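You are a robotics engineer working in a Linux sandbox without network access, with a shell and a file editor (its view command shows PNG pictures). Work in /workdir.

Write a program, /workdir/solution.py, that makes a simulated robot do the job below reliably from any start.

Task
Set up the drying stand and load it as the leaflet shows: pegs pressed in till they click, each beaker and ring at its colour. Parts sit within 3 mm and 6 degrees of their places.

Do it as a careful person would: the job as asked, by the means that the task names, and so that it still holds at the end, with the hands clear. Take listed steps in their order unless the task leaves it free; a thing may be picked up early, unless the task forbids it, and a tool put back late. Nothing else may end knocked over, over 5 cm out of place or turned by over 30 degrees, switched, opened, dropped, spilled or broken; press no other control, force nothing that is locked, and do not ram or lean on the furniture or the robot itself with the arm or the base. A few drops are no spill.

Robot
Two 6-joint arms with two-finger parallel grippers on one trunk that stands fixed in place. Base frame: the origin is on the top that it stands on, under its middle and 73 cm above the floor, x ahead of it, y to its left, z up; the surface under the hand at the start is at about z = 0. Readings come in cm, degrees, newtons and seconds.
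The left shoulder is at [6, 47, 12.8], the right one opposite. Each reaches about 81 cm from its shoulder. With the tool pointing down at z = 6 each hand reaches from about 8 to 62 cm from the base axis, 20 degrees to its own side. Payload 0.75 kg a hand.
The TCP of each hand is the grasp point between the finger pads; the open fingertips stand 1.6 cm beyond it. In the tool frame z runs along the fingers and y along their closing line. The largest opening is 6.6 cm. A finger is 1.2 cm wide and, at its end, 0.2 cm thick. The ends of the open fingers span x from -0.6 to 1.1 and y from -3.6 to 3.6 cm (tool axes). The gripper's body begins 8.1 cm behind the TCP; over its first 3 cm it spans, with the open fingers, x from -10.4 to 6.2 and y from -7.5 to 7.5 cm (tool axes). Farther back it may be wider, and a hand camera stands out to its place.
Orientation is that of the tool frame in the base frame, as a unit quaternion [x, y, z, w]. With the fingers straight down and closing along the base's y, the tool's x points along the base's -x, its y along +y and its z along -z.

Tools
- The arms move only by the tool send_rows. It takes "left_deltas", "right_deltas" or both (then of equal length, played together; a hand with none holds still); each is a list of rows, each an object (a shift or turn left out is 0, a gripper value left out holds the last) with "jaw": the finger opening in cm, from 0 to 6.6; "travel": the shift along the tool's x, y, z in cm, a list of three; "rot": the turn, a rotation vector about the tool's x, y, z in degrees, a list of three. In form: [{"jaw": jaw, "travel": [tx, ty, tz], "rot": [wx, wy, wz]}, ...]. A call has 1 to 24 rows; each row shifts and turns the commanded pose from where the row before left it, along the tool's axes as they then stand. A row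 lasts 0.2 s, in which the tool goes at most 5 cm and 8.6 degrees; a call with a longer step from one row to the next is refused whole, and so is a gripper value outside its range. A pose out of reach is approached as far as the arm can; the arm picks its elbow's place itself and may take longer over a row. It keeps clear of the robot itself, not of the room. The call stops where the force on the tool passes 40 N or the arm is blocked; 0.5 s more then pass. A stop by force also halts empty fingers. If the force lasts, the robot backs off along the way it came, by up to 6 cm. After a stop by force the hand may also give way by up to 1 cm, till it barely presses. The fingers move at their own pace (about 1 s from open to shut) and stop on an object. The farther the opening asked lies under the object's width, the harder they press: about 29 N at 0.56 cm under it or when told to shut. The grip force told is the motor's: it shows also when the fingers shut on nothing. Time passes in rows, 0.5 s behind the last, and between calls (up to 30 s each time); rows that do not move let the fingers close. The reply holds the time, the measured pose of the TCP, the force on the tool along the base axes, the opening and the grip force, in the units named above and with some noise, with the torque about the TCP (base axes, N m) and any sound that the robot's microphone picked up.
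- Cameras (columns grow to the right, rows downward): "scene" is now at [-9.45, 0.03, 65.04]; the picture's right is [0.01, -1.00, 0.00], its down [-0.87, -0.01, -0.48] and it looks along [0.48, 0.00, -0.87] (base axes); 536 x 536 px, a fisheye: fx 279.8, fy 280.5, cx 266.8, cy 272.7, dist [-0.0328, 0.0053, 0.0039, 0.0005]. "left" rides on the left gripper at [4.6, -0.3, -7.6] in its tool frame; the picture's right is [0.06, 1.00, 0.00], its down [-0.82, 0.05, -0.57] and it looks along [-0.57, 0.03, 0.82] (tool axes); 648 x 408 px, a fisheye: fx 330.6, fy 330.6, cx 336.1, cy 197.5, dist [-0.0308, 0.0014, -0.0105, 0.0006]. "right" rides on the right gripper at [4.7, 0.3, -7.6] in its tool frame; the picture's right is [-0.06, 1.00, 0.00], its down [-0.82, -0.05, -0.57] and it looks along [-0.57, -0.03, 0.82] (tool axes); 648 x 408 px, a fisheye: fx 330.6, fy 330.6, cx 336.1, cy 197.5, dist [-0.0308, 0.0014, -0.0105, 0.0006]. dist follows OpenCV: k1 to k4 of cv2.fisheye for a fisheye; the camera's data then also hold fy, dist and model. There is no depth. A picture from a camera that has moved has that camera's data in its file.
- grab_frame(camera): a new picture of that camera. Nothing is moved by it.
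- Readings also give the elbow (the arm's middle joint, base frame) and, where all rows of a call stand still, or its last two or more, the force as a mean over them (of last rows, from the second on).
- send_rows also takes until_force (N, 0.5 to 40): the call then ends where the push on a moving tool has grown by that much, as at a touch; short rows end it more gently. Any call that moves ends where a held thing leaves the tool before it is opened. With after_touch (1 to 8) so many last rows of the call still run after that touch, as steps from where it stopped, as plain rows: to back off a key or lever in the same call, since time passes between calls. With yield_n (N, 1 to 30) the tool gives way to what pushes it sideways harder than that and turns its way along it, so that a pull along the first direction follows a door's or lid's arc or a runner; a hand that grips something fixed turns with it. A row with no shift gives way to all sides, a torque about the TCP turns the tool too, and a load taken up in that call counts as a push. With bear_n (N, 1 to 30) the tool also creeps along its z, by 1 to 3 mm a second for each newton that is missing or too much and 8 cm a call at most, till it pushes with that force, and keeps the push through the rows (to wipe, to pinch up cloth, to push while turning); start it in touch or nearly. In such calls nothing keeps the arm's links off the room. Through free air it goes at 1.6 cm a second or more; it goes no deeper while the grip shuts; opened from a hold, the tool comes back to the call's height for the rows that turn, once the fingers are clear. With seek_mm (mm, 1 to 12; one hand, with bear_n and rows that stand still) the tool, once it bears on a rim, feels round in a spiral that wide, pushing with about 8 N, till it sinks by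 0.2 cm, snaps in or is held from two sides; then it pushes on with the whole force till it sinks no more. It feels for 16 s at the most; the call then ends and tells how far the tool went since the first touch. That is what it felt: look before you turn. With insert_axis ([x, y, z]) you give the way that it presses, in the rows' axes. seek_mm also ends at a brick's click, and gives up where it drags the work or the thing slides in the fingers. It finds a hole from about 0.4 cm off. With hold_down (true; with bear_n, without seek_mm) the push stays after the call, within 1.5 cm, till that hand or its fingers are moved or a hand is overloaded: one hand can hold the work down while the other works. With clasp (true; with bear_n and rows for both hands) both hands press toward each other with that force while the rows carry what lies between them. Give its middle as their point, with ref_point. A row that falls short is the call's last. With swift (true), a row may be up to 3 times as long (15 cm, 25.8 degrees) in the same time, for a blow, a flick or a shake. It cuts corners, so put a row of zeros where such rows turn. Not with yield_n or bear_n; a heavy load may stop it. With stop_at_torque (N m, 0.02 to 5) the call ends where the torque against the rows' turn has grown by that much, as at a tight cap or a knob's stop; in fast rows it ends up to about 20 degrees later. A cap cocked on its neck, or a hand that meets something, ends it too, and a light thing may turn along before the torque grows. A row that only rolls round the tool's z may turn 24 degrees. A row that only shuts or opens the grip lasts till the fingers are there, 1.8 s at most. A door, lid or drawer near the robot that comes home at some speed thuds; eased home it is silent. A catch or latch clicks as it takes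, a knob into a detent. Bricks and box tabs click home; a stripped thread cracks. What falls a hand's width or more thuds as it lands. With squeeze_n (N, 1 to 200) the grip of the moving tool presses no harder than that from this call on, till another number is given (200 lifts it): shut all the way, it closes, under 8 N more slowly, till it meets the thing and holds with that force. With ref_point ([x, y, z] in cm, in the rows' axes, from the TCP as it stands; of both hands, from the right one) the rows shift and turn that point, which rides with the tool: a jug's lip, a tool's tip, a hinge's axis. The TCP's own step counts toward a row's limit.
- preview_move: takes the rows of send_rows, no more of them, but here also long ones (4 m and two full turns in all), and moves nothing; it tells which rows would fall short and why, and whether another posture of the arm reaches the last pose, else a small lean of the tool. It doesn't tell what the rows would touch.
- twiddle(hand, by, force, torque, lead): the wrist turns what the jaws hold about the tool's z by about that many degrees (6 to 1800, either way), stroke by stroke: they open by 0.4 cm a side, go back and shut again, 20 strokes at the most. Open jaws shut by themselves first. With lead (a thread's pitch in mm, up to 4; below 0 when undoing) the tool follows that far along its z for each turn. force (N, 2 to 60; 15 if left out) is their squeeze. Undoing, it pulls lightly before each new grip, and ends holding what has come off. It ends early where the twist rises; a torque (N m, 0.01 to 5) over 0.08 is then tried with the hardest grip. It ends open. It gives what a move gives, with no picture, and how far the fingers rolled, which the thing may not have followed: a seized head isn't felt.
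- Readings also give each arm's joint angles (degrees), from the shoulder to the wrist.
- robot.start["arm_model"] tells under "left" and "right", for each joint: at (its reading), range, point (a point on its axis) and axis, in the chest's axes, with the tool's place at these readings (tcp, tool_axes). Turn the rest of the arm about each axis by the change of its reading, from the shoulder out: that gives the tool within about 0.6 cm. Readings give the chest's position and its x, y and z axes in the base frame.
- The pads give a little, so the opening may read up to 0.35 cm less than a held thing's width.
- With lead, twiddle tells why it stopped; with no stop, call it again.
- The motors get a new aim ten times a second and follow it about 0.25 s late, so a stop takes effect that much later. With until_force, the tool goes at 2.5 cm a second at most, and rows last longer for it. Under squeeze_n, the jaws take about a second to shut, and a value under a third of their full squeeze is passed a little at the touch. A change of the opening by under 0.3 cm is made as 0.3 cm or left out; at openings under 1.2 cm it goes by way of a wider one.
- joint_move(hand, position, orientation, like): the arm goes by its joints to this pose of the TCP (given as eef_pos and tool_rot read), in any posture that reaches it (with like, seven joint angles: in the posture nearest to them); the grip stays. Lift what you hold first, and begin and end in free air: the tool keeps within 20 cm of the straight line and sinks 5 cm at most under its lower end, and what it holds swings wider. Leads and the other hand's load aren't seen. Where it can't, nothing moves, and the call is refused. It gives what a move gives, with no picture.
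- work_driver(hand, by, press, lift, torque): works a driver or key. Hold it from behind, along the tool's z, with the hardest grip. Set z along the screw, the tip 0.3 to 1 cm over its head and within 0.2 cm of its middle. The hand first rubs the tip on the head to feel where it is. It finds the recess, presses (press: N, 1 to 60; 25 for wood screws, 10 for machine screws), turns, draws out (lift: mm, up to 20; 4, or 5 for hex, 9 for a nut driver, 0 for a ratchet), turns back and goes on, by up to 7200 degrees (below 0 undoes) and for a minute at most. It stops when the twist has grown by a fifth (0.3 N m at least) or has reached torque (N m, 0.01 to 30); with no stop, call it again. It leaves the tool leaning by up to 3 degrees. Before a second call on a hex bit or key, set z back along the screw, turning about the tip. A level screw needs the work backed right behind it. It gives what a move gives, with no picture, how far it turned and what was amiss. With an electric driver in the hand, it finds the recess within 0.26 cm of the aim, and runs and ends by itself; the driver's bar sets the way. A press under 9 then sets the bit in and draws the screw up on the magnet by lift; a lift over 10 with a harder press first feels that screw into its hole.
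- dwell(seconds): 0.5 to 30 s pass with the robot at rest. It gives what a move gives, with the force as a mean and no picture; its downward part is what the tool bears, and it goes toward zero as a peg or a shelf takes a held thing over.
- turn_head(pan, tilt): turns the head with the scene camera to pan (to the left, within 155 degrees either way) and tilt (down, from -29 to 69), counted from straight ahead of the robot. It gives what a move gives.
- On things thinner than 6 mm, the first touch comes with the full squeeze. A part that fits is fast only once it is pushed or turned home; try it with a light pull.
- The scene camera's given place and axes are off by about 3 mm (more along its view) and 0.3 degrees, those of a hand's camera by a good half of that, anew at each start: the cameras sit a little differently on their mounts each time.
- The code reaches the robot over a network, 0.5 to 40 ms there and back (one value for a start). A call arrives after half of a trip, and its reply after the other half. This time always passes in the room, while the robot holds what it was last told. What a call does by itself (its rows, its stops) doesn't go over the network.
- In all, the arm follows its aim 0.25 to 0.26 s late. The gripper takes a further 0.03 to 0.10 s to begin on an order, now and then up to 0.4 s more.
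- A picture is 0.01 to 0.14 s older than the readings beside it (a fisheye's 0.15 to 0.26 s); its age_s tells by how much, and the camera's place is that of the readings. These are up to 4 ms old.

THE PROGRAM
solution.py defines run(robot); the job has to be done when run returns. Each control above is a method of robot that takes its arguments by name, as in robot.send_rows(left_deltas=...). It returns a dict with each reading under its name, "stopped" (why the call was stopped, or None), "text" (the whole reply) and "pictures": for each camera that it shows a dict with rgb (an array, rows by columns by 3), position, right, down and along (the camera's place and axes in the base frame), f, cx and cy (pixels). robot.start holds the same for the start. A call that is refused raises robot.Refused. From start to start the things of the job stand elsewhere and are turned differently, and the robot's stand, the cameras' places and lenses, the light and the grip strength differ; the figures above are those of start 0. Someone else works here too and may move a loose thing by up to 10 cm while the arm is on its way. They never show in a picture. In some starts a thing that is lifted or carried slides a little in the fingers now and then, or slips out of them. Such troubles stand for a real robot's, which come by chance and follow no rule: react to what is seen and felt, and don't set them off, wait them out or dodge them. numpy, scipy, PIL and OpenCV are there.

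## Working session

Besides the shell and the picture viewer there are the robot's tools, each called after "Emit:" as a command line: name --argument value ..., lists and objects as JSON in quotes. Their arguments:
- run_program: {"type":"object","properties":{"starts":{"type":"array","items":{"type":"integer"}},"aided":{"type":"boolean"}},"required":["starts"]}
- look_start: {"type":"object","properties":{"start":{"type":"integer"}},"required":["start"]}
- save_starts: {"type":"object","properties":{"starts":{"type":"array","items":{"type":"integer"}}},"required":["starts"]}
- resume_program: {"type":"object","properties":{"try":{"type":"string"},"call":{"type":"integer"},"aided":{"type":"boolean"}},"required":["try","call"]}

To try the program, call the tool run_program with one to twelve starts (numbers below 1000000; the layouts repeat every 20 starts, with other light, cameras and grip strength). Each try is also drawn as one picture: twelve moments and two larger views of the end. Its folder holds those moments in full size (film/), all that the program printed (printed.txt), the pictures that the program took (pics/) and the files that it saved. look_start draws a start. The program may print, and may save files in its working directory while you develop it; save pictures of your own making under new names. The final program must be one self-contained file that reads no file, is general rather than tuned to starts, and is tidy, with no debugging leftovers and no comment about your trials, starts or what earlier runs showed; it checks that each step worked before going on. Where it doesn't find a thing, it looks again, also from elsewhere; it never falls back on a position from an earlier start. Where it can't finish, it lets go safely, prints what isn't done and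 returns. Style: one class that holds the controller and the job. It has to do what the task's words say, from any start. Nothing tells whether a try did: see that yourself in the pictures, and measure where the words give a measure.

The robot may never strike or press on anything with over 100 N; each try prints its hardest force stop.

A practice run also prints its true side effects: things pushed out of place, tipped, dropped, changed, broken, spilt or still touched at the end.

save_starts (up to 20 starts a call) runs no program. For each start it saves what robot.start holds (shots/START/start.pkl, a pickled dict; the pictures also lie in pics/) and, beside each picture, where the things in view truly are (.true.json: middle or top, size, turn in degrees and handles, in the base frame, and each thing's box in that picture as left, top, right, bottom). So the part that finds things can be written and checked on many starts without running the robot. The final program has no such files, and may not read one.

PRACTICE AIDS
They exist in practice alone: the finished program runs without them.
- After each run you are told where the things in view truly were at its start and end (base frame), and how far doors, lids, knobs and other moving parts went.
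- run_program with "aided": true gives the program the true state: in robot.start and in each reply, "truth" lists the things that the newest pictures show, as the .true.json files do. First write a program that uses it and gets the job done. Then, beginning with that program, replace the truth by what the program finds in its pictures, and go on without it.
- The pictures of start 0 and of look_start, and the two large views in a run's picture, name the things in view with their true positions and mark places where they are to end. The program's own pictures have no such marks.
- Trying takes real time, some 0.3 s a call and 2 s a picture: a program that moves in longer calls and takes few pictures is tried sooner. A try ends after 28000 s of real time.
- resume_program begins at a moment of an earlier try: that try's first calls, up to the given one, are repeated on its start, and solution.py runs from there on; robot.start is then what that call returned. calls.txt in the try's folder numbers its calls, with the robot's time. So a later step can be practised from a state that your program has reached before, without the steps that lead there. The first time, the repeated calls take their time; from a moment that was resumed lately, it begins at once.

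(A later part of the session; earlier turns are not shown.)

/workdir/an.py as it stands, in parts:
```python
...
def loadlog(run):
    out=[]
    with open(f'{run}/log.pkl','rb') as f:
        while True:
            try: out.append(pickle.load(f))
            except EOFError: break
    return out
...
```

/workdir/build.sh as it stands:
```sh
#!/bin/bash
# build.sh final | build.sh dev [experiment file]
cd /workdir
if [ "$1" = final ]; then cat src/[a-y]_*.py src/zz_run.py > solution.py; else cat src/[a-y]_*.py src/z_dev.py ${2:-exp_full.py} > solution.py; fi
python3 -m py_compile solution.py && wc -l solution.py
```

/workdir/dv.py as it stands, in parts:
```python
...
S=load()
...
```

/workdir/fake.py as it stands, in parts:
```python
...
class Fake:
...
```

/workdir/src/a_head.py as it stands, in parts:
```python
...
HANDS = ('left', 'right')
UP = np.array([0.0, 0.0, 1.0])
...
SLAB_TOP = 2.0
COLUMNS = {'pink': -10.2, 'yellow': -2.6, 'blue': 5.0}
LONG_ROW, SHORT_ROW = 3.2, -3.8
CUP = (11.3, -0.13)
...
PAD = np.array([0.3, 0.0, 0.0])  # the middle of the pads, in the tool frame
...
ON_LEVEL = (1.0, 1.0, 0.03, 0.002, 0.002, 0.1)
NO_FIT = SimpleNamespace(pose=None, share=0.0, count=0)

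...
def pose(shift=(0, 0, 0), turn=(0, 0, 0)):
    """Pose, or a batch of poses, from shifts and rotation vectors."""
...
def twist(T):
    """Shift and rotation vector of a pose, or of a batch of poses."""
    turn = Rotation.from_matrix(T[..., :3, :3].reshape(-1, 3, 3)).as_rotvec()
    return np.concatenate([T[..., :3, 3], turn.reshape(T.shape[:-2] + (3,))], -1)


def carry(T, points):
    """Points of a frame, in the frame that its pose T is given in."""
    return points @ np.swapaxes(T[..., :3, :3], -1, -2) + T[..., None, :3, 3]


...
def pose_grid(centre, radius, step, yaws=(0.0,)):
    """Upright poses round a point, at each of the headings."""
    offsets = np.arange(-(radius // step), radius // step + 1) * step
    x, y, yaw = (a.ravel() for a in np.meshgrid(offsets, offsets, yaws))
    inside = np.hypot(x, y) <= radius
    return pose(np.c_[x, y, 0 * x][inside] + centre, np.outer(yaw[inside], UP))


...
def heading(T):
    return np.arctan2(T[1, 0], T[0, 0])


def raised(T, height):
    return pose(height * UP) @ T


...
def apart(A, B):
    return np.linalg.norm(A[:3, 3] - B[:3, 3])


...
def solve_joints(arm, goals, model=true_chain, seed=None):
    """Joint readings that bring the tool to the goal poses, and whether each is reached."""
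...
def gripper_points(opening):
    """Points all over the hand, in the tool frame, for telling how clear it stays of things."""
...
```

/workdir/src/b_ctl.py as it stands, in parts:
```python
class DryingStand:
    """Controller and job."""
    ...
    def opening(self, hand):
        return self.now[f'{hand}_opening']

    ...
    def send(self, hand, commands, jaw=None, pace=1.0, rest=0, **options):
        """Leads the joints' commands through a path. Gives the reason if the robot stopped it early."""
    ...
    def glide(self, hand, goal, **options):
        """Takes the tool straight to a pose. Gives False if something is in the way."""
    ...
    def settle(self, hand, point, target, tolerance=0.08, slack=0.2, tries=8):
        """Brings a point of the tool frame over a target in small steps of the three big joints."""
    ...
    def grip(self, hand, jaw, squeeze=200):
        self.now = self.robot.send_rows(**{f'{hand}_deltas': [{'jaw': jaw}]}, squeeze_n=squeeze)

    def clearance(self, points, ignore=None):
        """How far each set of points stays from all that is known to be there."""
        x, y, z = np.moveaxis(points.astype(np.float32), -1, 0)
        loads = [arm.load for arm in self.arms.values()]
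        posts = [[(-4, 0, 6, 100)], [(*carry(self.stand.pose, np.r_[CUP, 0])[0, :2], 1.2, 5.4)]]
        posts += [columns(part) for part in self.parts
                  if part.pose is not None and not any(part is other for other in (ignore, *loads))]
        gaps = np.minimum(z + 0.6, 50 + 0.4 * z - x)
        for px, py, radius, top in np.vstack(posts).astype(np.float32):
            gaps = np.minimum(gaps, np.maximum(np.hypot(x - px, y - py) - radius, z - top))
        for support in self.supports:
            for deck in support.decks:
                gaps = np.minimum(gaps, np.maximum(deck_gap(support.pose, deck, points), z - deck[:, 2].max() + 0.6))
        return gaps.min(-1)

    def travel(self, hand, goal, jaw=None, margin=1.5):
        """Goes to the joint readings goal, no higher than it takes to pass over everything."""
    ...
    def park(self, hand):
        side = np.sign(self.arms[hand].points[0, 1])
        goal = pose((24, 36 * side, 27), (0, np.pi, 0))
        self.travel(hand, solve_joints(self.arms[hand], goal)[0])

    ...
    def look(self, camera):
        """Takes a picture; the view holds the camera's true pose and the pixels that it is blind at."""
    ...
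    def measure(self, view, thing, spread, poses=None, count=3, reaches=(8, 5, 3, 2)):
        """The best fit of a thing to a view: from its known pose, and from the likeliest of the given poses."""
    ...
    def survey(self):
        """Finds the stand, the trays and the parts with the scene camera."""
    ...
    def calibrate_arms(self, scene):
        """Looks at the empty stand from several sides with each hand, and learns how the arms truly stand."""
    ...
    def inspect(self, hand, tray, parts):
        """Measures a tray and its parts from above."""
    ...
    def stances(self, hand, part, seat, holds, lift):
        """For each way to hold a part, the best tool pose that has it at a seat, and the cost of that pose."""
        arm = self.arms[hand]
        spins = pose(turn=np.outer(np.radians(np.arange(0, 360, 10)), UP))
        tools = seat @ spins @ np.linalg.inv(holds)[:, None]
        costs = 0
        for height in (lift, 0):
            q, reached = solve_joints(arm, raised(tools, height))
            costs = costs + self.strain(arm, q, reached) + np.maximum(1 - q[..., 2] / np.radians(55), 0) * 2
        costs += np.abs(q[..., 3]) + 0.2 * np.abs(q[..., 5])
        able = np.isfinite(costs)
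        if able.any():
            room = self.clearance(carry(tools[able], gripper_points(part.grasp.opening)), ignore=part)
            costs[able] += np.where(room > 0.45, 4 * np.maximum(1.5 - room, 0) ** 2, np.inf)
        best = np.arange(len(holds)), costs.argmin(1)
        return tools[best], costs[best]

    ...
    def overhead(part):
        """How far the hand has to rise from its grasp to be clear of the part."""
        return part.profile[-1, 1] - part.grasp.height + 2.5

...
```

```bash
cd /workdir && python3 - <<'E'
s=open('src/b_ctl.py').read()
s=s.replace('''    def clearance(self, points, ignore=None):
        """How far each set of points stays from all that is known to be there."""''','''    def clearance(self, points, ignore=None, skim=1.0):
        """How far each set of points stays from all that is there; heights over level tops count skim-fold."""''')
s=s.replace("gaps = np.minimum(z + 0.6, 50 + 0.4 * z - x)","gaps = np.minimum(skim * z, 50 + 0.4 * z - x)")
s=s.replace("z - deck[:, 2].max() + 0.6))","skim * (z - deck[:, 2].max())))")
s=s.replace("gripper_points(part.grasp.opening)), ignore=part)","gripper_points(part.grasp.opening)), ignore=part, skim=5)")
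s+='''
    # ------------------------------------------------------------ handling

    def sight(self, view, part, radius=2.0):
        """Measures a part that rests near where it is thought to be."""
        fit = self.measure(view, part, ON_LEVEL, pose_grid((0, 0, 0), radius, 0.2) @ part.pose, count=2)
        print('   sight', part.name, '%.2f' % fit.share, fit.count, (fit.pose - part.pose)[:3, 3] * 10)  # dbg
        if fit.share < 0.5 or fit.count < 20:
            return False
        part.pose = fit.pose
        return True

    def check_hold(self, hand, view):
        """Measures how the part lies in the fingers."""
        arm = self.arms[hand]
        fit = self.measure(view, arm.load, IN_HAND)
        print('   hold', arm.load.name, '%.2f' % fit.share, fit.count, twist(np.linalg.inv(arm.load.pose) @ fit.pose) * [10, 10, 10, 57, 57, 57], self.opening(hand))  # dbg
        if fit.share < 0.5 or fit.count < 20:
            return False
        arm.load.pose, arm.hold = fit.pose, np.linalg.inv(view.tool) @ fit.pose
        return True

    def sight_stand(self, view):
        """The stand's pose as this view shows it."""
        fit = self.measure(view, self.stand, NEAR_LEVEL)
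        print('   stand %.2f' % fit.share, fit.count, twist(np.linalg.inv(self.stand.pose) @ fit.pose) * [10, 10, 10, 57, 57, 57])  # dbg
        return fit.pose if fit.share > 0.6 and fit.count > 40 else self.stand.pose

    def pick(self, part, seat):
        """Takes a part so that it can be brought to a seat. Gives the hand that holds it."""
        plan = self.plan(part, seat)
        print('PICK', part.name, plan.hand, plan.tilt, '%.1f' % plan.cost)  # dbg
        hand, arm, grasp = plan.hand, self.arms[plan.hand], part.grasp
        self.park(HANDS[1 - HANDS.index(hand)])
        hold = np.linalg.inv(plan.tool) @ part.pose
        self.travel(hand, solve_joints(arm, raised(plan.tool, self.overhead(part)))[0], jaw=grasp.opening)
        self.sight(self.look(hand), part)
        tool = part.pose @ np.linalg.inv(hold)
        self.glide(hand, tool, pace=0.4)
        point = PAD + grasp.depth * UP
        self.settle(hand, point, carry(tool, point)[0], 0.12)
        self.sight(self.look(hand), part, 1.0)
        self.grip(hand, 0, grasp.squeeze)
        print('   gripped', self.opening(hand), self.now[f'{hand}_finger_force'])  # dbg
        arm.load, arm.hold = part, np.linalg.inv(self.tool(hand)) @ part.pose
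        self.check_hold(hand, self.look(hand))
        self.glide(hand, raised(self.tool(hand), 3), pace=0.3)
        self.check_hold(hand, self.look(hand))
        return hand

    def aim(self, hand, seat):
        """The tool pose that has the held part at a seat, with the least turn."""
        arm = self.arms[hand]
        spin = np.linalg.inv(seat) @ self.tool(hand) @ arm.hold
        return seat @ pose(turn=heading(spin) * UP) @ np.linalg.inv(arm.hold)

    def put(self, hand):
        arm = self.arms[hand]
        part, grasp = arm.load, arm.load.grasp
        tools, _ = self.stances(hand, part, self.stand.pose @ part.place, arm.hold[None], grasp.entry + 1)
        self.travel(hand, solve_joints(arm, raised(tools[0], grasp.entry + 1.5))[0])
        for height in (grasp.entry + 0.3,) + ((2.0, 0.15) if grasp.entry > 2 else ()):
            view = self.look(hand)
            self.check_hold(hand, view)
            seat = self.sight_stand(view) @ part.place
            self.glide(hand, raised(self.aim(hand, seat), height), pace=0.3)
            foot = part.profile[0, 1] * UP
            if height != 2.0:
                self.settle(hand, carry(arm.hold, foot)[0], carry(raised(seat, height), foot)[0])
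        view = self.look(hand)
        self.check_hold(hand, view)
        seat = self.sight_stand(view) @ part.place
        print('   before', twist(np.linalg.inv(seat) @ part.pose) * [10, 10, 10, 57, 57, 57])  # dbg
        if 'peg' in part.kind:
            axis = (self.tool(hand)[:3, :3].T @ -UP).tolist()
            self.send(hand, [], rest=3, bear_n=28, seek_mm=4, insert_axis=axis)
            print('   pressed', twist(np.linalg.inv(seat) @ part.pose) * [10, 10, 10, 57, 57, 57], self.now[f'{hand}_ft_force'])  # dbg
            view = self.look(hand)
            self.check_hold(hand, view)
            print('   after', twist(np.linalg.inv(self.sight_stand(view) @ part.place) @ part.pose) * [10, 10, 10, 57, 57, 57])  # dbg
        self.grip(hand, grasp.opening)
        arm.load, part.pose = None, self.stand.pose @ part.place
        self.glide(hand, raised(self.tool(hand), self.overhead(part)), pace=0.4)
        view = self.look(hand)
        seat = self.sight_stand(view) @ part.place
        self.sight(view, part)
        print('   PLACED', twist(np.linalg.inv(seat) @ part.pose)[:3] * 10)  # dbg

    def load(self, kind, row):
        """Brings the three parts of a kind to a row of the stand, the far end first."""
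        parts = [part for part in self.parts if part.kind == kind]
        places = {colour: pose((x, row, SLAB_TOP)) for colour, x in COLUMNS.items()}
        for colour in sorted(places, key=lambda colour: -apart(self.stand.pose @ places[colour], parts[0].pose)):
            seat = self.stand.pose @ places[colour]
            fitting = [part for part in parts if part.place is None and part.name in (kind, f'{colour} {kind}')]
            part = min(fitting, key=lambda part: getattr(self.plan(part, seat), 'cost', np.inf))
            part.place = places[colour]
            self.put(self.pick(part, seat))
'''
s=s.replace('''        side = np.sign(self.arms[hand].points[0, 1])
        goal = pose((24, 36 * side, 27), (0, np.pi, 0))
        self.travel(hand, solve_joints(self.arms[hand], goal)[0])''','''        goal = pose((24, 36 * np.sign(self.arms[hand].points[0, 1]), 27), (0, np.pi, 0))
        if apart(self.tool(hand), goal) > 5:
            self.travel(hand, solve_joints(self.arms[hand], goal)[0])''')
open('src/b_ctl.py','w').write(s)
s=open('src/a_head.py').read()
s=s.replace("NO_FIT =","NEAR_LEVEL = (0.4, 0.4, 0.15, 0.006, 0.006, 0.02)\nIN_HAND = (0.2, 0.2, 0.15, 0.04, 0.04, 0.001)\nNO_FIT =")
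open('src/a_head.py','w').write(s)
E
cat > exp_full.py <<'E'


def EXPERIMENT(job, robot):
    scene = job.survey()
    job.calibrate_arms(scene)
    job.inspect('right', job.peg_tray, job.parts[:6] + job.parts[-1:])
    job.load('long peg', LONG_ROW)
    job.load('short peg', SHORT_ROW)
    job.park('right')
    job.inspect('left', job.beaker_tray, job.parts[6:-1])
    job.load('beaker', LONG_ROW)
    job.load('ring', SHORT_ROW)
    brush = job.parts[-1]
    brush.place = pose((*CUP, SLAB_TOP))
    job.put(job.pick(brush, job.stand.pose @ brush.place))
    job.park('right')
E
./build.sh dev && cat > t19.py <<'E'
from dv import *
import fake
r=fake.Fake(3); job=S.DryingStand(r); job.survey()
S.DryingStand.measure=lambda s,view,thing,*a,**k: types.SimpleNamespace(pose=thing.pose,share=1.,count=100)
job.load('long peg',S.LONG_ROW); job.load('ring',S.SHORT_ROW); print(r.calls,r.rows)
E
python3 t19.py | tail -30
```

```text
1000 solution.py
   settle [ 5.13 -0.44  5.43]
   settle [-4.89  0.37 -5.51]
   settle [ 5.08 -0.44  5.38]
   settle [-4.91  0.37 -5.54]
   sight blue ring 1.00 100 [0. 0. 0.]
   gripped 0 0.1
   hold blue ring 1.00 100 [ 0. -0.  0.  0.  0. -0.] 0
   hold blue ring 1.00 100 [0. 0. 0. 0. 0. 0.] 0
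   hold blue ring 1.00 100 [ 0.  0.  0.  0.  0. -0.] 0
   stand 1.00 100 [ 0.  0.  0.  0.  0. -0.]
   settle [-1.73 -0.08  0.36]
   settle [0.8  0.5  0.85]
   settle [-2.45 -1.13  0.83]
   settle [1.91 1.   0.86]
   settle [-2.09 -1.01  0.84]
   settle [2.04 1.   0.86]
   settle [-2.04 -1.04  0.84]
   settle [2.07 0.96 0.86]
   hold blue ring 1.00 100 [ 0.  0.  0.  0. -0. -0.] 0
   stand 1.00 100 [ 0.  0.  0.  0.  0. -0.]
   hold blue ring 1.00 100 [ 0.  0.  0. -0. -0.  0.] 0
   stand 1.00 100 [ 0.  0.  0.  0.  0. -0.]
   settle [-0.41  0.44  0.3 ]
   hold blue ring 1.00 100 [ 0.  0. -0.  0.  0.  0.] 0
   stand 1.00 100 [ 0.  0.  0.  0.  0. -0.]
   before [-0.52  0.31  1.2   0.12  0.13 -0.34]
   stand 1.00 100 [ 0.  0.  0.  0.  0. -0.]
   sight blue ring 1.00 100 [0. 0. 0.]
   PLACED [0. 0. 0.]
117 434
```

Emit:
run_program --starts '[3]' --aided true

```text
start 3: the program ran to its end; ended at 457 s after 355 calls; force stops 0; side effects: none; picture: runs/006_start3/film.png
truly, at the start (base frame, cm): stone drying stand base middle [28.9, 2.8, 2.7], turned 164.0 degrees; pink beaker middle [37.2, 22.5, 4.6], turned -94.0 degrees; pink beaker ring middle [29.3, 30.6, 1.5], turned -94.0 degrees; yellow beaker middle [38.1, 37.7, 4.6], turned -94.0 degrees; yellow beaker ring middle [28.8, 23.5, 1.5], turned -94.0 degrees; blue beaker middle [37.7, 30.1, 4.6], turned -94.0 degrees; blue beaker ring middle [29.7, 37.8, 1.5], turned -94.0 degrees; small green brush middle [26.4, -28.3, 6.8], turned -81.0 degrees; long drying peg middle [38.3, -19.9, 4.8], turned -81.0 degrees; short drying peg middle [32.3, -20.8, 3.6], turned -81.0 degrees; long drying peg middle [39.2, -26.4, 4.8], turned -81.0 degrees; short drying peg middle [33.3, -27.3,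 3.6], turned -81.0 degrees; long drying peg middle [40.2, -32.8, 4.8], turned -81.0 degrees; short drying peg middle [34.3, -33.7, 3.6], turned -81.0 degrees; teal peg tray middle [33.3, -27.3, 1.7], turned -81.0 degrees; white beaker tray middle [33.5, 30.4, 0.7], turned -94.0 degrees
truly, at the end (base frame, cm): stone drying stand base middle [28.9, 2.8, 2.7], turned 164.0 degrees; pink beaker middle [37.9, -3.4, 5.9], turned -81.0 degrees; pink beaker ring middle [35.2, 28.3, 1.5], turned -90.0 degrees; yellow beaker middle [30.6, -0.9, 5.9], turned -142.0 degrees; yellow beaker ring middle [32.5, 5.9, 2.8], turned -118.0 degrees; blue beaker middle [21.4, 2.4, 4.4], turned 177.0 degrees; blue beaker ring middle [25.3, 8.2, 2.8], turned -164.0 degrees; small green brush middle [18.0, 5.9, 8.1], turned 154.0 degrees; short drying peg middle [25.1, 2.1, 3.1], turned 154.0 degrees; short drying peg middle [49.7, 9.6, 1.1], turned 16.0 degrees; long drying peg middle [22.7, -5.8, 2.3], turned -1.0 degrees; short drying peg middle [27.7, 4.3, 3.1], turned 161.0 degrees; white beaker tray middle [33.5, 30.4, 0.7], turned -94.0 degrees; teal peg tray middle [32.9, -27.5, 1.7], turned -81.0 degrees; yellow t-shirt middle [38.3, 53.5, 1.1], its own corners (two of the hem, then the upper outer ends) [[49.3, 56.3, 1.3], [49.2, 48.7, 0.8], [41.3, 46.9, 0.9], [41.3, 59.8, 1.1]], the middle of its top edge [49.5, 54.0, 0.9], 28% lying open
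ipped 4.31 9.0
[300 left]
   hold blue ring 0.88 112 [ 2.48  0.9  -1.06 -0.04 -0.86 -0.  ] 4.31
[302 left]
   hold blue ring 0.98 124 [ 0.12 -0.11  0.13 -0.34 -0.2   0.  ] 4.31
[304 left]
   hold blue ring 0.13 12 [-0.64  0.32  0.53  1.98  3.81  0.1 ] 4.31
   stand 0.83 43 [-0.27 -0.6  -0.03  0.08 -0.02  0.12]
   settle [0.57 1.62 2.02]
   settle [0.05 1.16 2.93]
   settle [0.08 0.12 3.33]
   settle [ 0.81 -0.55  2.52]
   settle [ 0.65 -0.43  0.82]
[310 left]
   hold blue ring 0.45 47 [-2.71  0.98 -1.17  0.57  1.83 -0.  ] 4.31
   stand 0.83 40 [-0.   -0.45 -0.02  0.05 -0.04  0.04]
[312 left]
   hold blue ring 0.32 36 [-2.19  1.98 -2.37  3.51  1.13 -0.01] 4.31
   stand 0.95 42 [-0.9  -2.2  -1.37 -0.08  0.08  0.14]
   settle [-1.    2.26 -1.77]
   settle [ 0.55  0.1  -1.48]
[316 left]
   hold blue ring 0.57 71 [-1.07  0.74 -2.45  0.46  1.43  0.  ] 4.32
   stand 0.95 41 [ 0.3  -1.27 -0.14  0.11 -0.01  0.17]
   before [ -0.6   -1.92  -0.66  -0.4    0.96 128.93]
[320 left]
   stand 0.95 41 [-0.85 -1.03  0.29  0.07  0.05  0.38]
   sight blue ring 0.61 76 [ 1.55  3.25 -0.13]
   PLACED [-0.05 -2.83 -0.33]
PICK brush right 45 3.5
[324 right]
   sight brush 0.00 0 [0. 0. 0.]
   settle [-1.79  0.56 -1.4 ]
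   settle [-1.19  0.43 -0.38]
   settle [0.14 0.   0.22]
[328 right]
   sight brush 0.50 51 [-3.54 -0.11  0.  ]
   gripped 1.04 33.4
[330 right]
   hold brush 0.31 18 [-0.59  0.41  0.03 -0.24 -0.28  0.  ] 1.04
[332 right]
   hold brush 0.85 51 [-0.47  0.83 -1.28  0.63 -0.36 -0.  ] 1.04
[335 right]
   hold brush 0.90 47 [-0.52 -1.03  0.    0.5   0.05 -0.  ] 1.04
   stand 0.84 49 [ 0.57  0.21 -0.06 -0.05 -0.08  0.12]
   settle [-1.69  0.16 -0.32]
   settle [ 0.04 -0.44  0.61]
[338 right]
   hold brush 1.00 42 [-0.21 -0.51 -0.   -0.08 -0.27 -0.  ] 1.04
   stand 0.78 43 [ 0.87  0.42 -0.14 -0.07 -0.09  0.13]
[340 right]
   hold brush 1.00 24 [ 0.01  0.74 -0.   -0.39  0.42  0.  ] 1.03
   stand 0.77 44 [ 0.63  0.54 -0.13 -0.06 -0.1   0.11]
   settle [-0.91 -0.38  1.66]
   settle [-0.93 -0.29  1.78]
   settle [-0.88 -0.34  1.78]
   settle [-0.88 -0.34  1.78]
   settle [-0.96 -0.24  1.78]
   settle [-1.11  0.13  1.79]
   settle [-1.01  0.24  1.79]
   settle [-0.94  0.59  1.81]
[350 right]
   hold brush 0.44 4 [ 0.17 -0.1   0.    0.1   0.17 -0.  ] 1.04
   stand 0.60 24 [ 0.42  0.25 -0.32 -0.03 -0.05 -0.01]
   before [-0.33  2.23 -0.15 -0.26 -0.11 -9.3 ]
[354 right]
   stand 1.00 27 [ 0.86 -0.11  0.2  -0.04 -0.02  0.04]
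   sight brush 0.00 0 [0. 0. 0.]
   PLACED [-0.  0.  0.]
```

```bash
cd /workdir && sed -n '30,330p' runs/006_start3/printed.txt | cut -c1-220
```

```text
[24 right]
right calib 0.9965034965034965 285 [ 0.43  1.46  0.41  0.03 -0.06  0.09]
[26 right]
right calib 0.952191235059761 239 [ 0.22 -1.61 -0.6   0.14 -0.09 -0.18]
[28 right]
right calib 0.9733333333333334 219 [-2.23 -0.33  0.9   0.08  0.11 -0.21]
[30 right]
right calib 0.9911111111111112 223 [-0.13  0.51 -1.46 -0.14 -0.11 -0.2 ]
[32 right]
right calib 0.9928057553956835 276 [ 1.4   0.77  0.6   0.04  0.11 -0.19]
[34 right]
right calib 0.9423868312757202 229 [-0.1  -0.36  0.5  -0.13 -0.04  0.18]
[36 right]
right calib 1.0 282 [ 0.03  0.16  0.05  0.34  0.05 -0.  ]
[0.7  1.06 1.31 0.93 0.64 1.07 1.62 0.58 2.02 2.   2.51 0.68 0.86 1.65 1.21 0.96] [-0.5  -0.18  0.01  1.25  0.09  0.62  0.    0.18  0.1  -0.47 -0.11 -0.   -0.01 -0.76  0.44  0.57 -0.07 -0.01  0.11 -0.17 -0.73  1.16  0.4 
[38 right]
peg tray inspect 0.94 94 [ 33.19 -27.02  -0.04] [-0.29  0.2  -0.04]
long peg inspect 0.89 55 [ 38.02 -19.82   2.3 ] [-0.44  0.08 -0.  ]
long peg inspect 0.97 60 [ 38.97 -26.17   2.3 ] [-0.44  0.17 -0.  ]
long peg inspect 1.00 48 [ 39.88 -32.48   2.29] [-0.49  0.28 -0.  ]
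short peg inspect 1.00 49 [ 32.19 -20.69   2.3 ] [-0.34  0.1   0.  ]
short peg inspect 1.00 48 [ 33.15 -27.03   2.3 ] [-0.34  0.19 -0.  ]
short peg inspect 1.00 48 [ 34.1  -33.37   2.3 ] [-0.33  0.28 -0.  ]
brush inspect 0.00 0 [ 26.56 -28.24   0.7 ] [0. 0. 0.]
PICK long peg right 10 0.2
[40 right]
   sight long peg 0.73 78 [ 1.71 -0.56 -0.06]
   settle [-0.82  0.33  1.37]
[42 right]
   sight long peg 0.50 70 [-0.15 -0.13 -0.3 ]
   gripped 1.04 33.0
[44 right]
   hold long peg 0.89 68 [ 0.91 -0.08 -3.92 -1.49  3.3  -0.  ] 1.04
[46 right]
   hold long peg 0.93 74 [ 0.04 -0.11 -0.14 -0.23 -0.36  0.  ] 1.04
[48 right]
   hold long peg 0.91 75 [-0.66 -0.08 -0.39 -0.21  1.26  0.  ] 1.04
   stand 0.99 194 [-0.15 -0.39 -0.15  0.01 -0.09 -0.04]
   settle [-1.69 -0.08  1.73]
   settle [-1.34  0.61  2.94]
   settle [-0.31 -0.02  2.93]
   settle [ 0.46 -0.46  0.32]
[53 right]
   hold long peg 0.93 77 [-0.15  0.07  0.1  -0.02  0.09  0.  ] 1.04
   stand 0.95 178 [ 0.4  -1.88  2.57 -0.28  0.02  0.07]
   before [   0.17    1.     14.34    0.37    0.45 -109.  ]
[54] None ['the right tool went since the first touch: [0.05, 0.39, -0.28]']
   pressed [   0.32   -7.6     5.87   -1.64   -2.33 -109.03] [1.6, 8.7, 12.1]
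[55 right]
   hold long peg 0.90 77 [-3.33 -1.8   1.22 -0.93  1.93 -0.  ] 1.04
   stand 0.99 198 [-0.07 -0.22 -0.14 -0.01 -0.11 -0.05]
   after [   0.23   -5.25    9.38   -0.74   -0.31 -108.94]
[59 right]
   stand 1.00 241 [-0.13 -0.45  0.83 -0.05 -0.06 -0.01]
   sight long peg 0.01 1 [ 8.28 -4.44 -0.  ]
   PLACED [ 0.15  0.44 -0.86]
PICK long peg right 10 0.2
[61 right]
   sight long peg 0.76 80 [ 0.5  -0.09 -0.05]
   settle [-0.33  1.17  2.75]
   settle [-0.17  1.25  2.78]
   settle [-0.06  1.34  2.28]
   settle [0.7  1.39 2.07]
   settle [0.03 0.64 0.37]
[67 right]
   sight long peg 0.56 78 [ 0.1   0.06 -0.16]
   gripped 1.04 32.8
[69 right]
   hold long peg 0.89 71 [-1.1   0.26 -3.67 -2.88 -1.83  0.  ] 1.04
[71 right]
   hold long peg 0.99 78 [-0.06  0.18  0.13 -0.49 -0.1  -0.  ] 1.04
[73 right]
   hold long peg 0.95 78 [ 0.2  -0.03 -0.53 -0.25  0.07 -0.  ] 1.04
   stand 0.95 138 [-0.16  0.35 -1.43 -0.04 -0.06  0.03]
   settle [-1.22  0.02 -1.09]
   settle [-0.44 -0.25 -0.29]
[76 right]
   hold long peg 0.93 77 [-0.24 -0.22  0.07  0.19 -0.46 -0.  ] 1.04
   stand 0.93 114 [ 0.29 -0.8  -0.11 -0.13 -0.11 -0.17]
   before [ -0.58   0.64  16.12   0.71  -0.31 149.95]
[77] stopped in row 3 (right hand): it sank and bears again, or is held from two sides; the commanded pose is now the measured one ['the right tool went since the first touch: [0.16, 0.89, -0.76]', 'stopped in row 3 (rig
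   pressed [ -0.2  -11.9    1.55   0.14   4.03 149.79] [-3.5, -6.5, -2.8]
[78 right]
   hold long peg 0.13 12 [ 1.1  -0.26 -0.74  0.79  2.09 -0.01] 1.04
   stand 0.91 119 [ 0.22 -0.34  0.27 -0.07 -0.21 -0.27]
   after [ -0.12 -12.38   1.2    0.25   4.15 149.88]
[82 right]
   stand 0.93 200 [ 0.23 -0.11 -0.25 -0.   -0.01  0.02]
   sight long peg 0.77 65 [0.04 1.69 0.09]
   PLACED [ 0.2  -1.52  0.34]
PICK long peg right 10 0.2
[84 right]
   sight long peg 0.74 77 [ 0.09  0.94 -0.05]
   settle [-1.01 -0.25  0.14]
[86 right]
   sight long peg 0.52 73 [ 0.06  0.12 -0.22]
   gripped 1.04 33.0
[88 right]
   hold long peg 0.88 73 [ 1.    0.09 -3.61 -1.6   2.66 -0.  ] 1.04
[90 right]
   hold long peg 0.89 75 [-0.13  0.15 -0.05 -0.26  0.73 -0.  ] 1.04
[92 right]
   hold long peg 0.92 77 [ 0.19 -0.47 -0.15 -0.77 -0.49  0.  ] 1.04
   stand 0.82 103 [ 0.01  1.03  0.28 -0.03  0.02 -0.19]
   settle [-0.66  0.3   0.9 ]
[95 right]
   hold long peg 0.93 79 [ 0.1  -0.04  0.02 -0.05 -0.01 -0.  ] 1.04
   stand 0.91 86 [ 0.43  0.96 -0.15 -0.04 -0.02 -0.31]
   before [  -1.27   -0.11   16.63   -0.05    0.15 -128.65]
[96] stopped in row 3 (right hand): it sank and bears again, or is held from two sides; the commanded pose is now the measured one ['the right tool went since the first touch: [0.2, 0.95, -0.68]', 'stopped in row 3 (righ
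   pressed [  -0.98  -13.65    1.58   -2.52   -3.26 -129.11] [-0.8, -1.5, 0.5]
[97 right]
   hold long peg 0.43 46 [-6.14 -4.78 -1.22  1.    2.97 -0.01] 1.04
   stand 0.86 84 [ 0.11  0.86  0.27 -0.03 -0.03 -0.34]
   after [  -0.67  -13.59    1.17   -2.54   -3.27 -129.08]
[100 right]
   stand 0.89 156 [ 0.01  0.72  0.28  0.03  0.04 -0.12]
   sight long peg 0.75 72 [0.4  1.7  0.04]
   PLACED [-0.01 -2.66 -0.34]
PICK short peg right 10 0.6
[102 right]
   sight short peg 0.89 77 [-0.61 -0.29  0.01]
   settle [-0.17 -0.57 -2.53]
   settle [0.73 0.3  0.07]
[105 right]
   sight short peg 0.47 50 [-0.37 -0.68 -0.1 ]
   gripped 1.04 32.8
[107 right]
   hold short peg 0.94 48 [-0.33 -0.57 -1.25 -0.18 -2.88  0.  ] 1.04
[109 right]
   hold short peg 0.94 49 [-0.26  0.08 -0.75 -0.9  -1.48 -0.  ] 1.04
[111 right]
   hold short peg 0.87 40 [-0.64  0.39 -0.57 -0.64 -0.9  -0.  ] 1.04
   stand 1.00 207 [-0.11 -0.   -0.09 -0.   -0.03  0.03]
   settle [-1.56 -0.15 -0.7 ]
   settle [-0.04 -0.05 -1.1 ]
[115 right]
   hold short peg 0.87 45 [ 0.39 -0.45 -0.29 -0.29  0.4   0.  ] 1.04
   stand 0.99 197 [ 0.11  0.21 -0.22  0.03 -0.01  0.  ]
   before [  0.04   0.39  17.98  -0.42   0.36 119.71]
[116] None ['the right tool went since the first touch: [0.07, 0.44, -0.34]']
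   pressed [ -0.33  -8.35   8.68  -1.93   3.62 119.64] [2.0, 6.8, 13.3]
[117 right]
   hold short peg 0.83 45 [ 1.6  -0.75  1.84 -0.08  0.39 -0.  ] 1.04
   stand 0.99 180 [-0.08  0.24 -0.12 -0.07 -0.   -0.01]
   after [ -0.3   -6.57  10.24  -2.34   3.66 119.65]
[121 right]
   stand 0.97 175 [ 0.01 -0.03  0.08  0.01 -0.03  0.05]
   sight short peg 0.08 7 [8.83 0.1  0.  ]
   PLACED [-0.03 -0.01 -0.1 ]
PICK short peg right 10 1.1
[123 right]
   sight short peg 0.79 70 [-2.41 -1.43 -0.02]
   settle [1.02 2.27 1.77]
   settle [1.96 1.59 3.25]
   settle [-0.47  0.93  0.35]
[127 right]
   sight short peg 0.57 62 [ 0.66  0.12 -0.11]
   gripped 1.04 33.0
[129 right]
   hold short peg 0.91 50 [ 0.53  0.1  -2.21 -2.11 -1.03  0.01] 1.04
[131 right]
   hold short peg 0.90 47 [ 0.19 -0.06 -0.62 -0.47  0.13 -0.  ] 1.04
[133 right]
   hold short peg 0.91 50 [-0.21  0.2   0.06 -2.1   1.11  0.01] 1.04
   stand 0.95 177 [ 0.38  0.22 -0.37  0.08 -0.13  0.09]
   settle [0.63 0.7  4.07]
   settle [ 0.49 -0.62  1.74]
[137 right]
   hold short peg 0.96 52 [ 0.04 -0.45 -0.02 -1.07  0.35 -0.  ] 1.04
   stand 0.96 181 [ 0.22  0.09  0.59  0.02 -0.16  0.13]
   before [  0.92   0.07  14.27  -0.2   -1.93 169.85]
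[138] None ['the right tool went since the first touch: [0.22, 0.44, -0.3]']
   pressed [ -1.34 -10.78   8.47   0.53   2.99 167.92] [2.9, 5.9, 13.8]
[139 right]
   hold short peg 0.69 43 [ 0.52 -2.91  0.46 -1.57  0.87 -0.  ] 1.04
   stand 0.98 191 [ 0.21  0.58  0.28 -0.01 -0.23  0.13]
   after [ -1.25  -8.31   9.14  -0.87   0.77 167.94]
[143 right]
   stand 0.99 171 [ 0.17  0.16  0.13 -0.02 -0.15  0.11]
   sight short peg 0.07 6 [ 0.31 -0.06 -0.  ]
   PLACED [-0.19 -0.11 -0.08]
PICK short peg right 20 1.4
[145 right]
   sight short peg 0.62 57 [-0.01 -0.42  0.  ]
   settle [-0.17  0.04  0.39]
[147 right]
   sight short peg 0.57 63 [ 0.89  0.28 -0.16]
   gripped 1.04 33.0
[149 right]
   hold short peg 0.94 60 [-0.01 -0.75 -2.35  4.56 -1.74 -0.01] 1.04
[151 right]
   hold short peg 0.89 57 [ 0.31 -0.17 -0.46 -1.76  0.17  0.  ] 1.04
[153 right]
   hold short peg 0.92 54 [-0.27 -0.38  0.37  2.88  0.69  0.  ] 1.04
   stand 1.00 120 [ 0.35  0.48 -0.26  0.02 -0.14  0.05]
   settle [ 0.37 -0.63  1.87]
[156 right]
   hold short peg 0.89 54 [ 0.27  1.68  0.95 -0.11  0.54  0.  ] 1.04
   stand 0.87 109 [ 0.54  0.34  0.25  0.06 -0.15  0.13]
   before [ 0.61  1.46 15.61 -0.05  0.67  0.4 ]
[157] None ['the right tool went since the first touch: [0.15, 0.33, -0.42]']
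   pressed [-3.29 -6.31  8.91 -3.07  1.44 -0.8 ] [-5.9, -9.9, 9.6]
[158 right]
   hold short peg 0.29 19 [ 0.13  1.33 -2.39  2.72  0.16  0.02] 1.04
   stand 0.83 103 [ 0.4   0.63  0.09  0.06 -0.19  0.16]
   after [-3.15 -6.55  9.14 -3.07  1.48 -0.83]
[162 right]
   stand 0.85 66 [ 0.15 -0.35 -0.09  0.01 -0.04  0.06]
   sight short peg 0.12 11 [-1.54 -3.91 -0.  ]
   PLACED [-0.18  0.47  0.17]
[165 left]
beaker tray inspect 0.96 66 [33.23 30.78  0.  ] [-0.51 -0.32  0.  ]
pink beaker inspect 0.91 41 [36.91 22.87  0.69] [-0.34 -0.06 -0.01]
yellow beaker inspect 0.59 26 [37.92 37.91  0.7 ] [-0.67 -0.62 -0.  ]
blue beaker inspect 0.50 27 [37.31 30.47  0.7 ] [-0.03  0.11 -0.  ]
pink ring inspect 0.62 50 [29.08 30.88  0.7 ] [ 0.01  0.02 -0.  ]
yellow ring inspect 0.90 55 [28.65 23.7   0.7 ] [-0.1  -0.02 -0.  ]
blue ring inspect 0.95 36 [29.5  38.19  0.7 ] [-0.07  0.1  -0.  ]
PICK pink beaker left 20 1.1
[167 left]
   sight pink beaker 0.59 43 [-0.09  1.28 -0.13]
   settle [-1.65  0.86 -1.23]
   settle [-0.33  1.01 -1.15]
[170 left]
   sight pink beaker 0.69 79 [ 0.44 -1.51 -0.73]
   gripped 4.41 10.0
[172 left]
   hold pink beaker 0.79 71 [-0.08 -0.43 -0.78 -0.05  0.07  0.  ] 4.41
[174 left]
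   hold pink beaker 0.91 74 [ 0.52  0.25 -0.03  0.39  0.01 -0.  ] 4.41
[176 left]
   hold pink beaker 0.84 76 [ 0.03  0.16 -0.45  0.2  -0.01 -0.  ] 4.41
   stand 1.00 18 [-0.84  0.6   0.09  0.01  0.01  0.11]
   settle [-0.49 -0.04 -1.01]
[179 left]
   hold pink beaker 0.86 77 [-0.27 -0.06  0.07 -0.15  0.14 -0.  ] 4.41
   stand 1.00 19 [-0.86  0.73  0.1   0.01  0.01  0.08]
[182 left]
   hold pink beaker 0.94 84 [-0.36  0.19 -0.06  0.22  0.16 -0.  ] 4.41
   stand 0.86 37 [-0.27  0.74  0.1   0.02 -0.01  0.38]
   settle [-0.57  0.7   1.11]
   settle [-0.48  0.66  1.21]
   settle [-0.28  0.2   1.3 ]
[186 left]
   hold pink beaker 0.89 74 [-0.16  0.24  0.44 -0.3  -0.15  0.  ] 4.41
   stand 0.83 58 [-0.56  0.56 -0.39  0.02 -0.1   0.19]
   before [   0.64   -0.22    1.18   -0.4     0.22 -148.6 ]
[190 left]
   stand 0.84 32 [-0.65  1.01  0.13  0.02  0.01  0.33]
   sight pink beaker 0.85 60 [-0.28  0.27 -0.21]
   PLACED [ 0.34 -0.19 -0.21]
PICK blue beaker left 10 0.2
[192 left]
   sight blue beaker 0.41 30 [-0.11  1.99 -0.08]
   settle [ 0.03 -1.11 -2.31]
   settle [-1.79 -0.48  0.03]
   settle [-0.4  -0.89 -1.79]
[196 left]
   sight blue beaker 0.33 41 [-0.87  1.99 -0.09]
   gripped 4.3 9.9
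[198 left]
   hold blue beaker 0.64 60 [-0.19 -1.38 -2.04 -0.31 -0.21  0.  ] 4.3
[200 left]
   hold blue beaker 0.85 81 [ 0.22  0.39 -0.28  0.18  0.3   0.  ] 4.3
[202 left]
   hold blue beaker 0.66 63 [-0.17 -0.27  0.17  0.02  0.03  0.  ] 4.3
   stand 0.75 66 [-0.15  0.76  0.04 -0.01  0.01  0.16]
   settle [-1.08  1.17  2.72]
   settle [-0.78  0.05  4.01]
   settle [-0.8   0.1   3.61]
   settle [-0.91 -0.1   1.61]
   settle [ 0.07 -0.66  1.9 ]
[208 left]
   hold blue beaker 0.75 72 [ 0.19 -0.02  0.23 -0.12  0.01  0.  ] 4.3
   stand 0.75 68 [-0.43  0.83  0.14 -0.01  0.02  0.17]
[210 left]
   hold blue beaker 0.81 74 [-0.22  0.18 -0.3   0.19  0.    0.  ] 4.3
   stand 0.78 85 [-0.18  0.2  -0.24  0.   -0.01  0.09]
   settle [-2.77  2.88 -3.32]
   settle [-0.63  0.62  0.07]
   settle [0.05 0.18 0.57]
[214 left]
   hold blue beaker 0.32 29 [ 0.71 -0.73 -0.07 -1.23  0.85  0.  ] 4.33
   stand 0.84 97 [-0.15  0.17 -0.03 -0.02  0.08  0.02]
   before [ -0.11   0.26   0.8   -0.23   0.01 179.01]
[218 left]
   stand 0.68 76 [-0.47  0.84  0.36 -0.01  0.1  -0.2 ]
   sight blue beaker 0.23 16 [-11.75   2.06   0.  ]
   PLACED [ 0.33 -0.67 -0.27]
PICK yellow beaker left 10 0.1
[220 left]
   sight yellow beaker 0.64 49 [-8.61 -4.49 -0.14]
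   settle [ 1.62 -2.87  2.57]
   settle [ 1.45 -0.92  2.78]
   settle [ 0.79 -0.13  1.1 ]
[224 left]
   sight yellow beaker 0.54 67 [ 1.46 -0.96 -0.51]
   gripped 4.42 9.4
[226 left]
   hold yellow beaker 0.77 73 [ 1.2   0.64 -1.63 -0.05 -0.08  0.  ] 4.42
```

View /workdir/runs/006_start3/film.png

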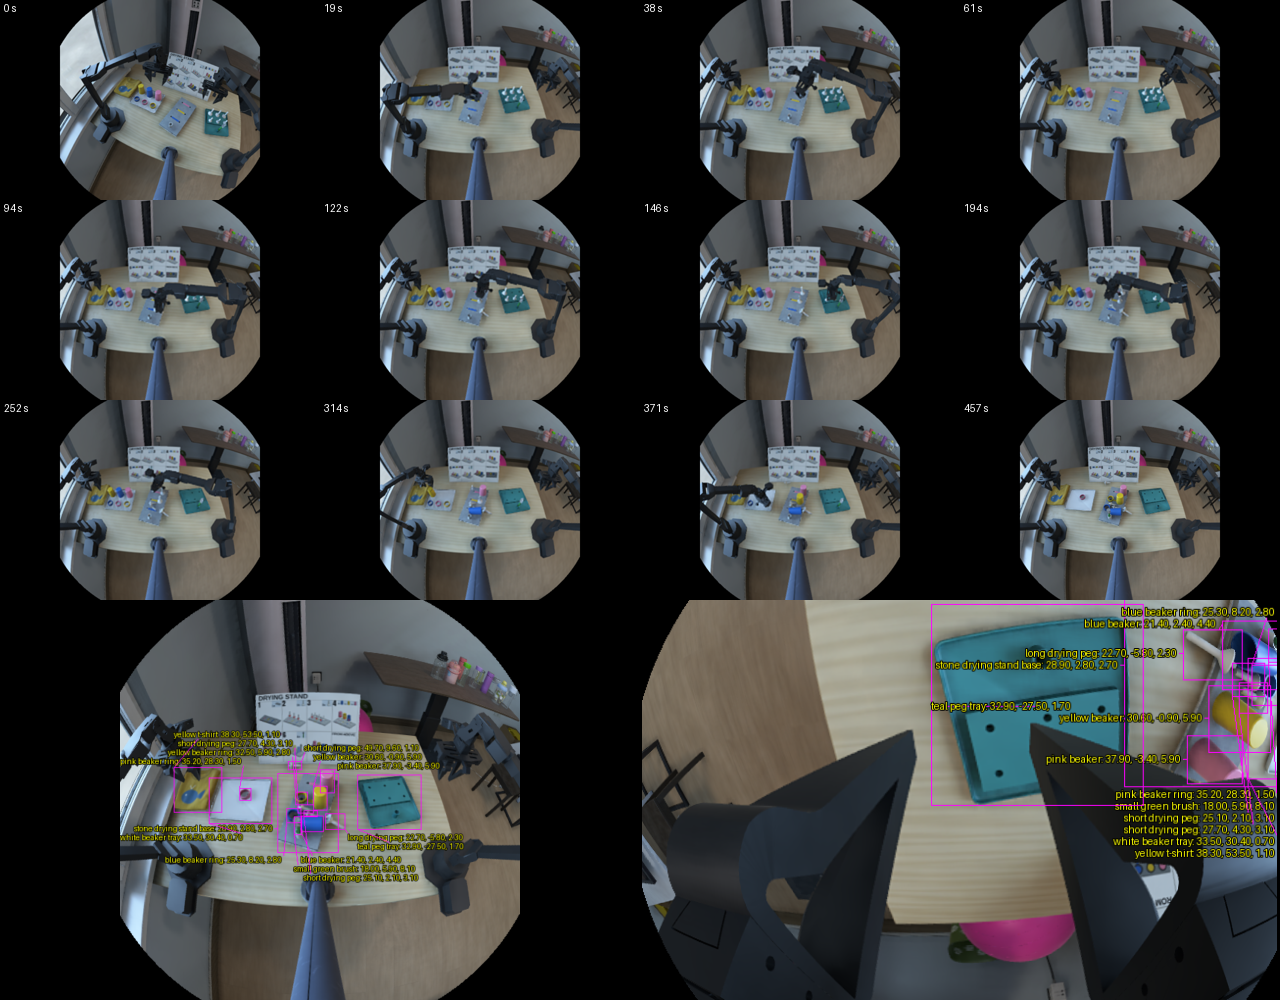

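```bash
cd /workdir && python3 - <<'E'
from dv import *
for n,name,kw,d in loadlog('runs/006_start3'):
    if n in (54,77): print(n,kw,d['text'])
E
SC=1.0 COLS=2 python3 showfit.py 006 53 55 76 78 115 117; sed -n '330,420p' runs/006_start3/printed.txt | cut -c1-200
```

```text
54 {'right_deltas': [{'travel': [0, 0, 0]}, {'travel': [0, 0, 0]}, {'travel': [0, 0, 0]}], 'bear_n': 28, 'seek_mm': 4, 'insert_axis': [0.2480103087242871, 0.0020393383890892746, 0.9687552466260083]} time: 94.4
left_eef_pos: [23.87, 35.77, 26.9]
left_tool_rot: [0.015, 1.0, -0.019, 0.011]
left_ft_force: [5.8, -3.8, 4.3]
left_mean force: [5.1, -3.87, 3.48]
left_moment: [-0.05, -0.29, 0.0]
left_opening: 6.6
left_finger_force: 0.0
left_joint angles: [31.0, -28.8, 0.0, 109.4, 1.3, 97.3, 29.4]
left_elbow: [-1.89, 51.8, 41.99]
right_eef_pos: [23.26, 2.03, 7.2]
right_tool_rot: [0.704, -0.695, -0.057, -0.131]
right_ft_force: [1.6, 8.7, 12.1]
right_mean force: [-0.77, 1.5, 10.17]
right_moment: [-0.21, 0.21, -0.01]
right_opening: 1.04
right_finger_force: 32.9
right_joint angles: [70.8, 25.7, 0.0, 85.6, -0.7, 52.3, -19.6]
right_elbow: [12.01, -29.69, 37.29]
right joints allow a turn about the tool's z of: [190.0, -150.0]
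the right tool went since the first touch: [0.05, 0.39, -0.28]
chest position: [0.01, 0.01, 12.79]
chest axes: [[1.0, 0.0, 0.0001], [0.0, 1.0, 0.0], [-0.0001, 0.0, 1.0]]
head pan, tilt: [0.0, 58.1]
77 {'right_deltas': [{'travel': [0, 0, 0]}, {'travel': [0, 0, 0]}, {'travel': [0, 0, 0]}], 'bear_n': 28, 'seek_mm': 4, 'insert_axis': [0.2428446597400477, 0.004196021348302106, 0.9700561141710231]} time: 118.7
left_eef_pos: [23.87, 35.78, 26.89]
left_tool_rot: [0.014, 1.0, -0.019, 0.01]
left_ft_force: [-0.3, -0.1, -0.6]
left_mean force: [5.16, -3.96, 3.42]
left_moment: [0.05, -0.13, 0.0]
left_opening: 6.6
left_finger_force: 0.0
left_joint angles: [30.9, -28.8, 0.0, 109.5, 1.3, 97.3, 29.4]
left_elbow: [-1.89, 51.8, 41.99]
right_eef_pos: [30.6, 0.23, 6.76]
right_tool_rot: [-0.643, 0.752, 0.046, 0.137]
right_ft_force: [-3.5, -6.5, -2.8]
right_mean force: [-0.07, 0.91, 13.2]
right_moment: [0.41, -0.2, 0.02]
right_opening: 1.04
right_finger_force: 32.6
right_joint angles: [62.9, 28.2, 0.0, 82.3, -1.4, 52.9, -17.6]
right_elbow: [14.81, -29.69, 36.39]
right joints allow a turn about the tool's z of: [190.0, -150.0]
the right tool went since the first touch: [0.16, 0.89, -0.76]
chest position: [0.01, 0.01, 12.79]
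chest axes: [[1.0, 0.0, 0.0], [0.0, 1.0, 0.0], [0.0, 0.0, 1.0]]
head pan, tilt: [0.0, 58.1]
stopped in row 3 (right hand): it sank and bears again, or is held from two sides; the commanded pose is now the measured one
   hold yellow beaker 0.77 73 [ 1.2   0.64 -1.63 -0.05 -0.08  0.  ] 4.42
[228 left]
   hold yellow beaker 0.84 80 [-0.02 -0.1  -0.2  -0.    0.11  0.  ] 4.42
[230 left]
   hold yellow beaker 0.92 88 [-0.03  0.24  0.21  0.31  0.06  0.  ] 4.42
   stand 0.75 54 [-0.13  0.91 -0.01  0.01 -0.02  0.31]
   settle [-2.1   1.55  0.44]
   settle [-0.3   0.79  3.82]
   settle [ 0.23 -0.47  4.91]
   settle [-0.37  0.54  0.82]
[235 left]
   hold yellow beaker 0.90 86 [ 0.27  0.02 -0.37  0.02 -0.05 -0.  ] 4.42
   stand 0.75 54 [-0.34  0.88  0.03  0.02 -0.02  0.24]
[238 left]
   hold yellow beaker 0.86 79 [-0.16 -0.27  0.55  0.14 -0.41 -0.  ] 4.42
   stand 0.78 68 [-0.    0.36 -0.33  0.01 -0.06  0.1 ]
   settle [-1.29 -0.98 -0.01]
   settle [-0.88 -0.85  1.48]
   settle [-0.47 -0.47 -0.12]
[242 left]
   hold yellow beaker 0.87 77 [-0.08  0.55 -0.25 -0.21  0.22  0.  ] 4.42
   stand 0.78 70 [-0.27  0.12  0.17  0.    0.02  0.11]
   before [ -0.28  -0.85   0.84  -0.79  -0.08 148.35]
[245 left]
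   stand 0.73 63 [-0.04  0.3  -0.04  0.01 -0.    0.29]
   sight yellow beaker 0.59 46 [-1.52  2.05 -0.11]
   PLACED [ 2.21 -1.73 -0.08]
PICK pink ring left 10 0.3
[247 left]
   sight pink ring 0.00 0 [-0.  0.  0.]
   settle [-0.58 -0.63  0.96]
[249 left]
   sight pink ring 0.00 0 [-0.  0.  0.]
   gripped 0.0 3.2
[251 left]
   hold pink ring 0.00 0 [ 0.  0.  0.  0. -0.  0.] 0.0
[253 left]
   hold pink ring 0.00 0 [ 0.  0.  0. -0.  0.  0.] 0.0
[256 left]
   hold pink ring 0.02 2 [-1.86  2.42 -0.63 -0.37 -0.16 -0.  ] 0.0
   stand 0.61 50 [-0.61  0.91  0.47 -0.    0.01 -0.05]
   settle [ 0.45 -0.23  0.56]
[259 left]
   hold pink ring 0.04 3 [ 0.9   1.1  -0.08 -0.14  0.39  0.  ] 0.0
   stand 0.73 61 [ 0.27  0.34  0.37 -0.    0.04 -0.03]
[261 left]
   hold pink ring 0.05 4 [-0.25 -0.52  0.1   0.16 -0.02  0.  ] 0.0
   stand 0.76 65 [ 0.4  -1.58  0.49  0.02  0.05  0.14]
   settle [-1.85 -1.08 -1.55]
   settle [-0.39 -0.3  -0.16]
[264 left]
   hold pink ring 0.03 2 [-0.31 -0.24 -0.02  0.14 -0.21  0.  ] 0.0
   stand 0.76 61 [ 0.44 -0.    0.22  0.01  0.01  0.14]
   before [-0.33 -1.98  1.98  0.17  0.25  0.45]
[267 left]
   stand 0.85 68 [ 0.43  0.38  0.53 -0.    0.03 -0.06]
   sight pink ring 0.00 0 [2.25 2.6  0.  ]
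   PLACED [-0.4  -0.49 -0.59]
PICK yellow ring left 10 0.1
[269 left]
   sight yellow ring 0.60 75 [-0.31  0.75 -0.24]
   settle [-0.85  0.54 -4.64]
   settle [ 0.15 -0.54 -1.17]
[272 left]
   sight yellow ring 0.58 90 [ 0.49  0.18 -0.62]
   gripped 4.41 8.2
[274 left]
   hold yellow ring 0.92 116 [ 1.46 -0.65 -1.61 -0.96 -0.5  -0.  ] 4.41
[276 left]
   hold yellow ring 0.95 121 [ 0.11  0.19 -0.14  0.26 -0.08 -0.  ] 4.41
[278 left]
   hold yellow ring 0.94 101 [ 0.16  0.01  0.07  0.19  0.02 -0.  ] 4.41
   stand 0.75 30 [ 0.01 -0.14 -0.2  -0.01 -0.04 -0.02]
   settle [-0.88  1.87 -1.76]
   settle [-0.2  -0.79  1.35]
   settle [ 0.99 -0.18  1.85]
   settle [-1.14  0.05  1.67]
   settle [0.59 0.39 1.56]
[284 left]
   hold yellow ring 0.96 101 [ 0.06  0.16  0.06  0.06 -0.02 -0.  ] 4.41
   stand 0.76 35 [ 0.06 -0.39  0.08 -0.03 -0.06 -0.06]
[286 left]
   hold yellow ring 0.91 98 [-0.17 -0.21 -0.22 -0.05 -0.04 -0.  ] 4.41
   stand 0.76 37 [-0.07 -0.39 -0.7  -0.04 -0.1  -0.11]
   settle [-0.55  1.98 -2.74]
   settle [-2.45 -2.28  0.88]
   settle [-2.12 -1.8   0.77]
   settle [-0.74 -0.17  0.46]
[291 left]
   hold yellow ring 0.96 112 [-0.09  0.27  0.34 -0.88  0.4   0.  ] 4.41
   stand 0.72 33 [ 0.63  0.07  0.47 -0.04 -0.06 -0.15]
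```

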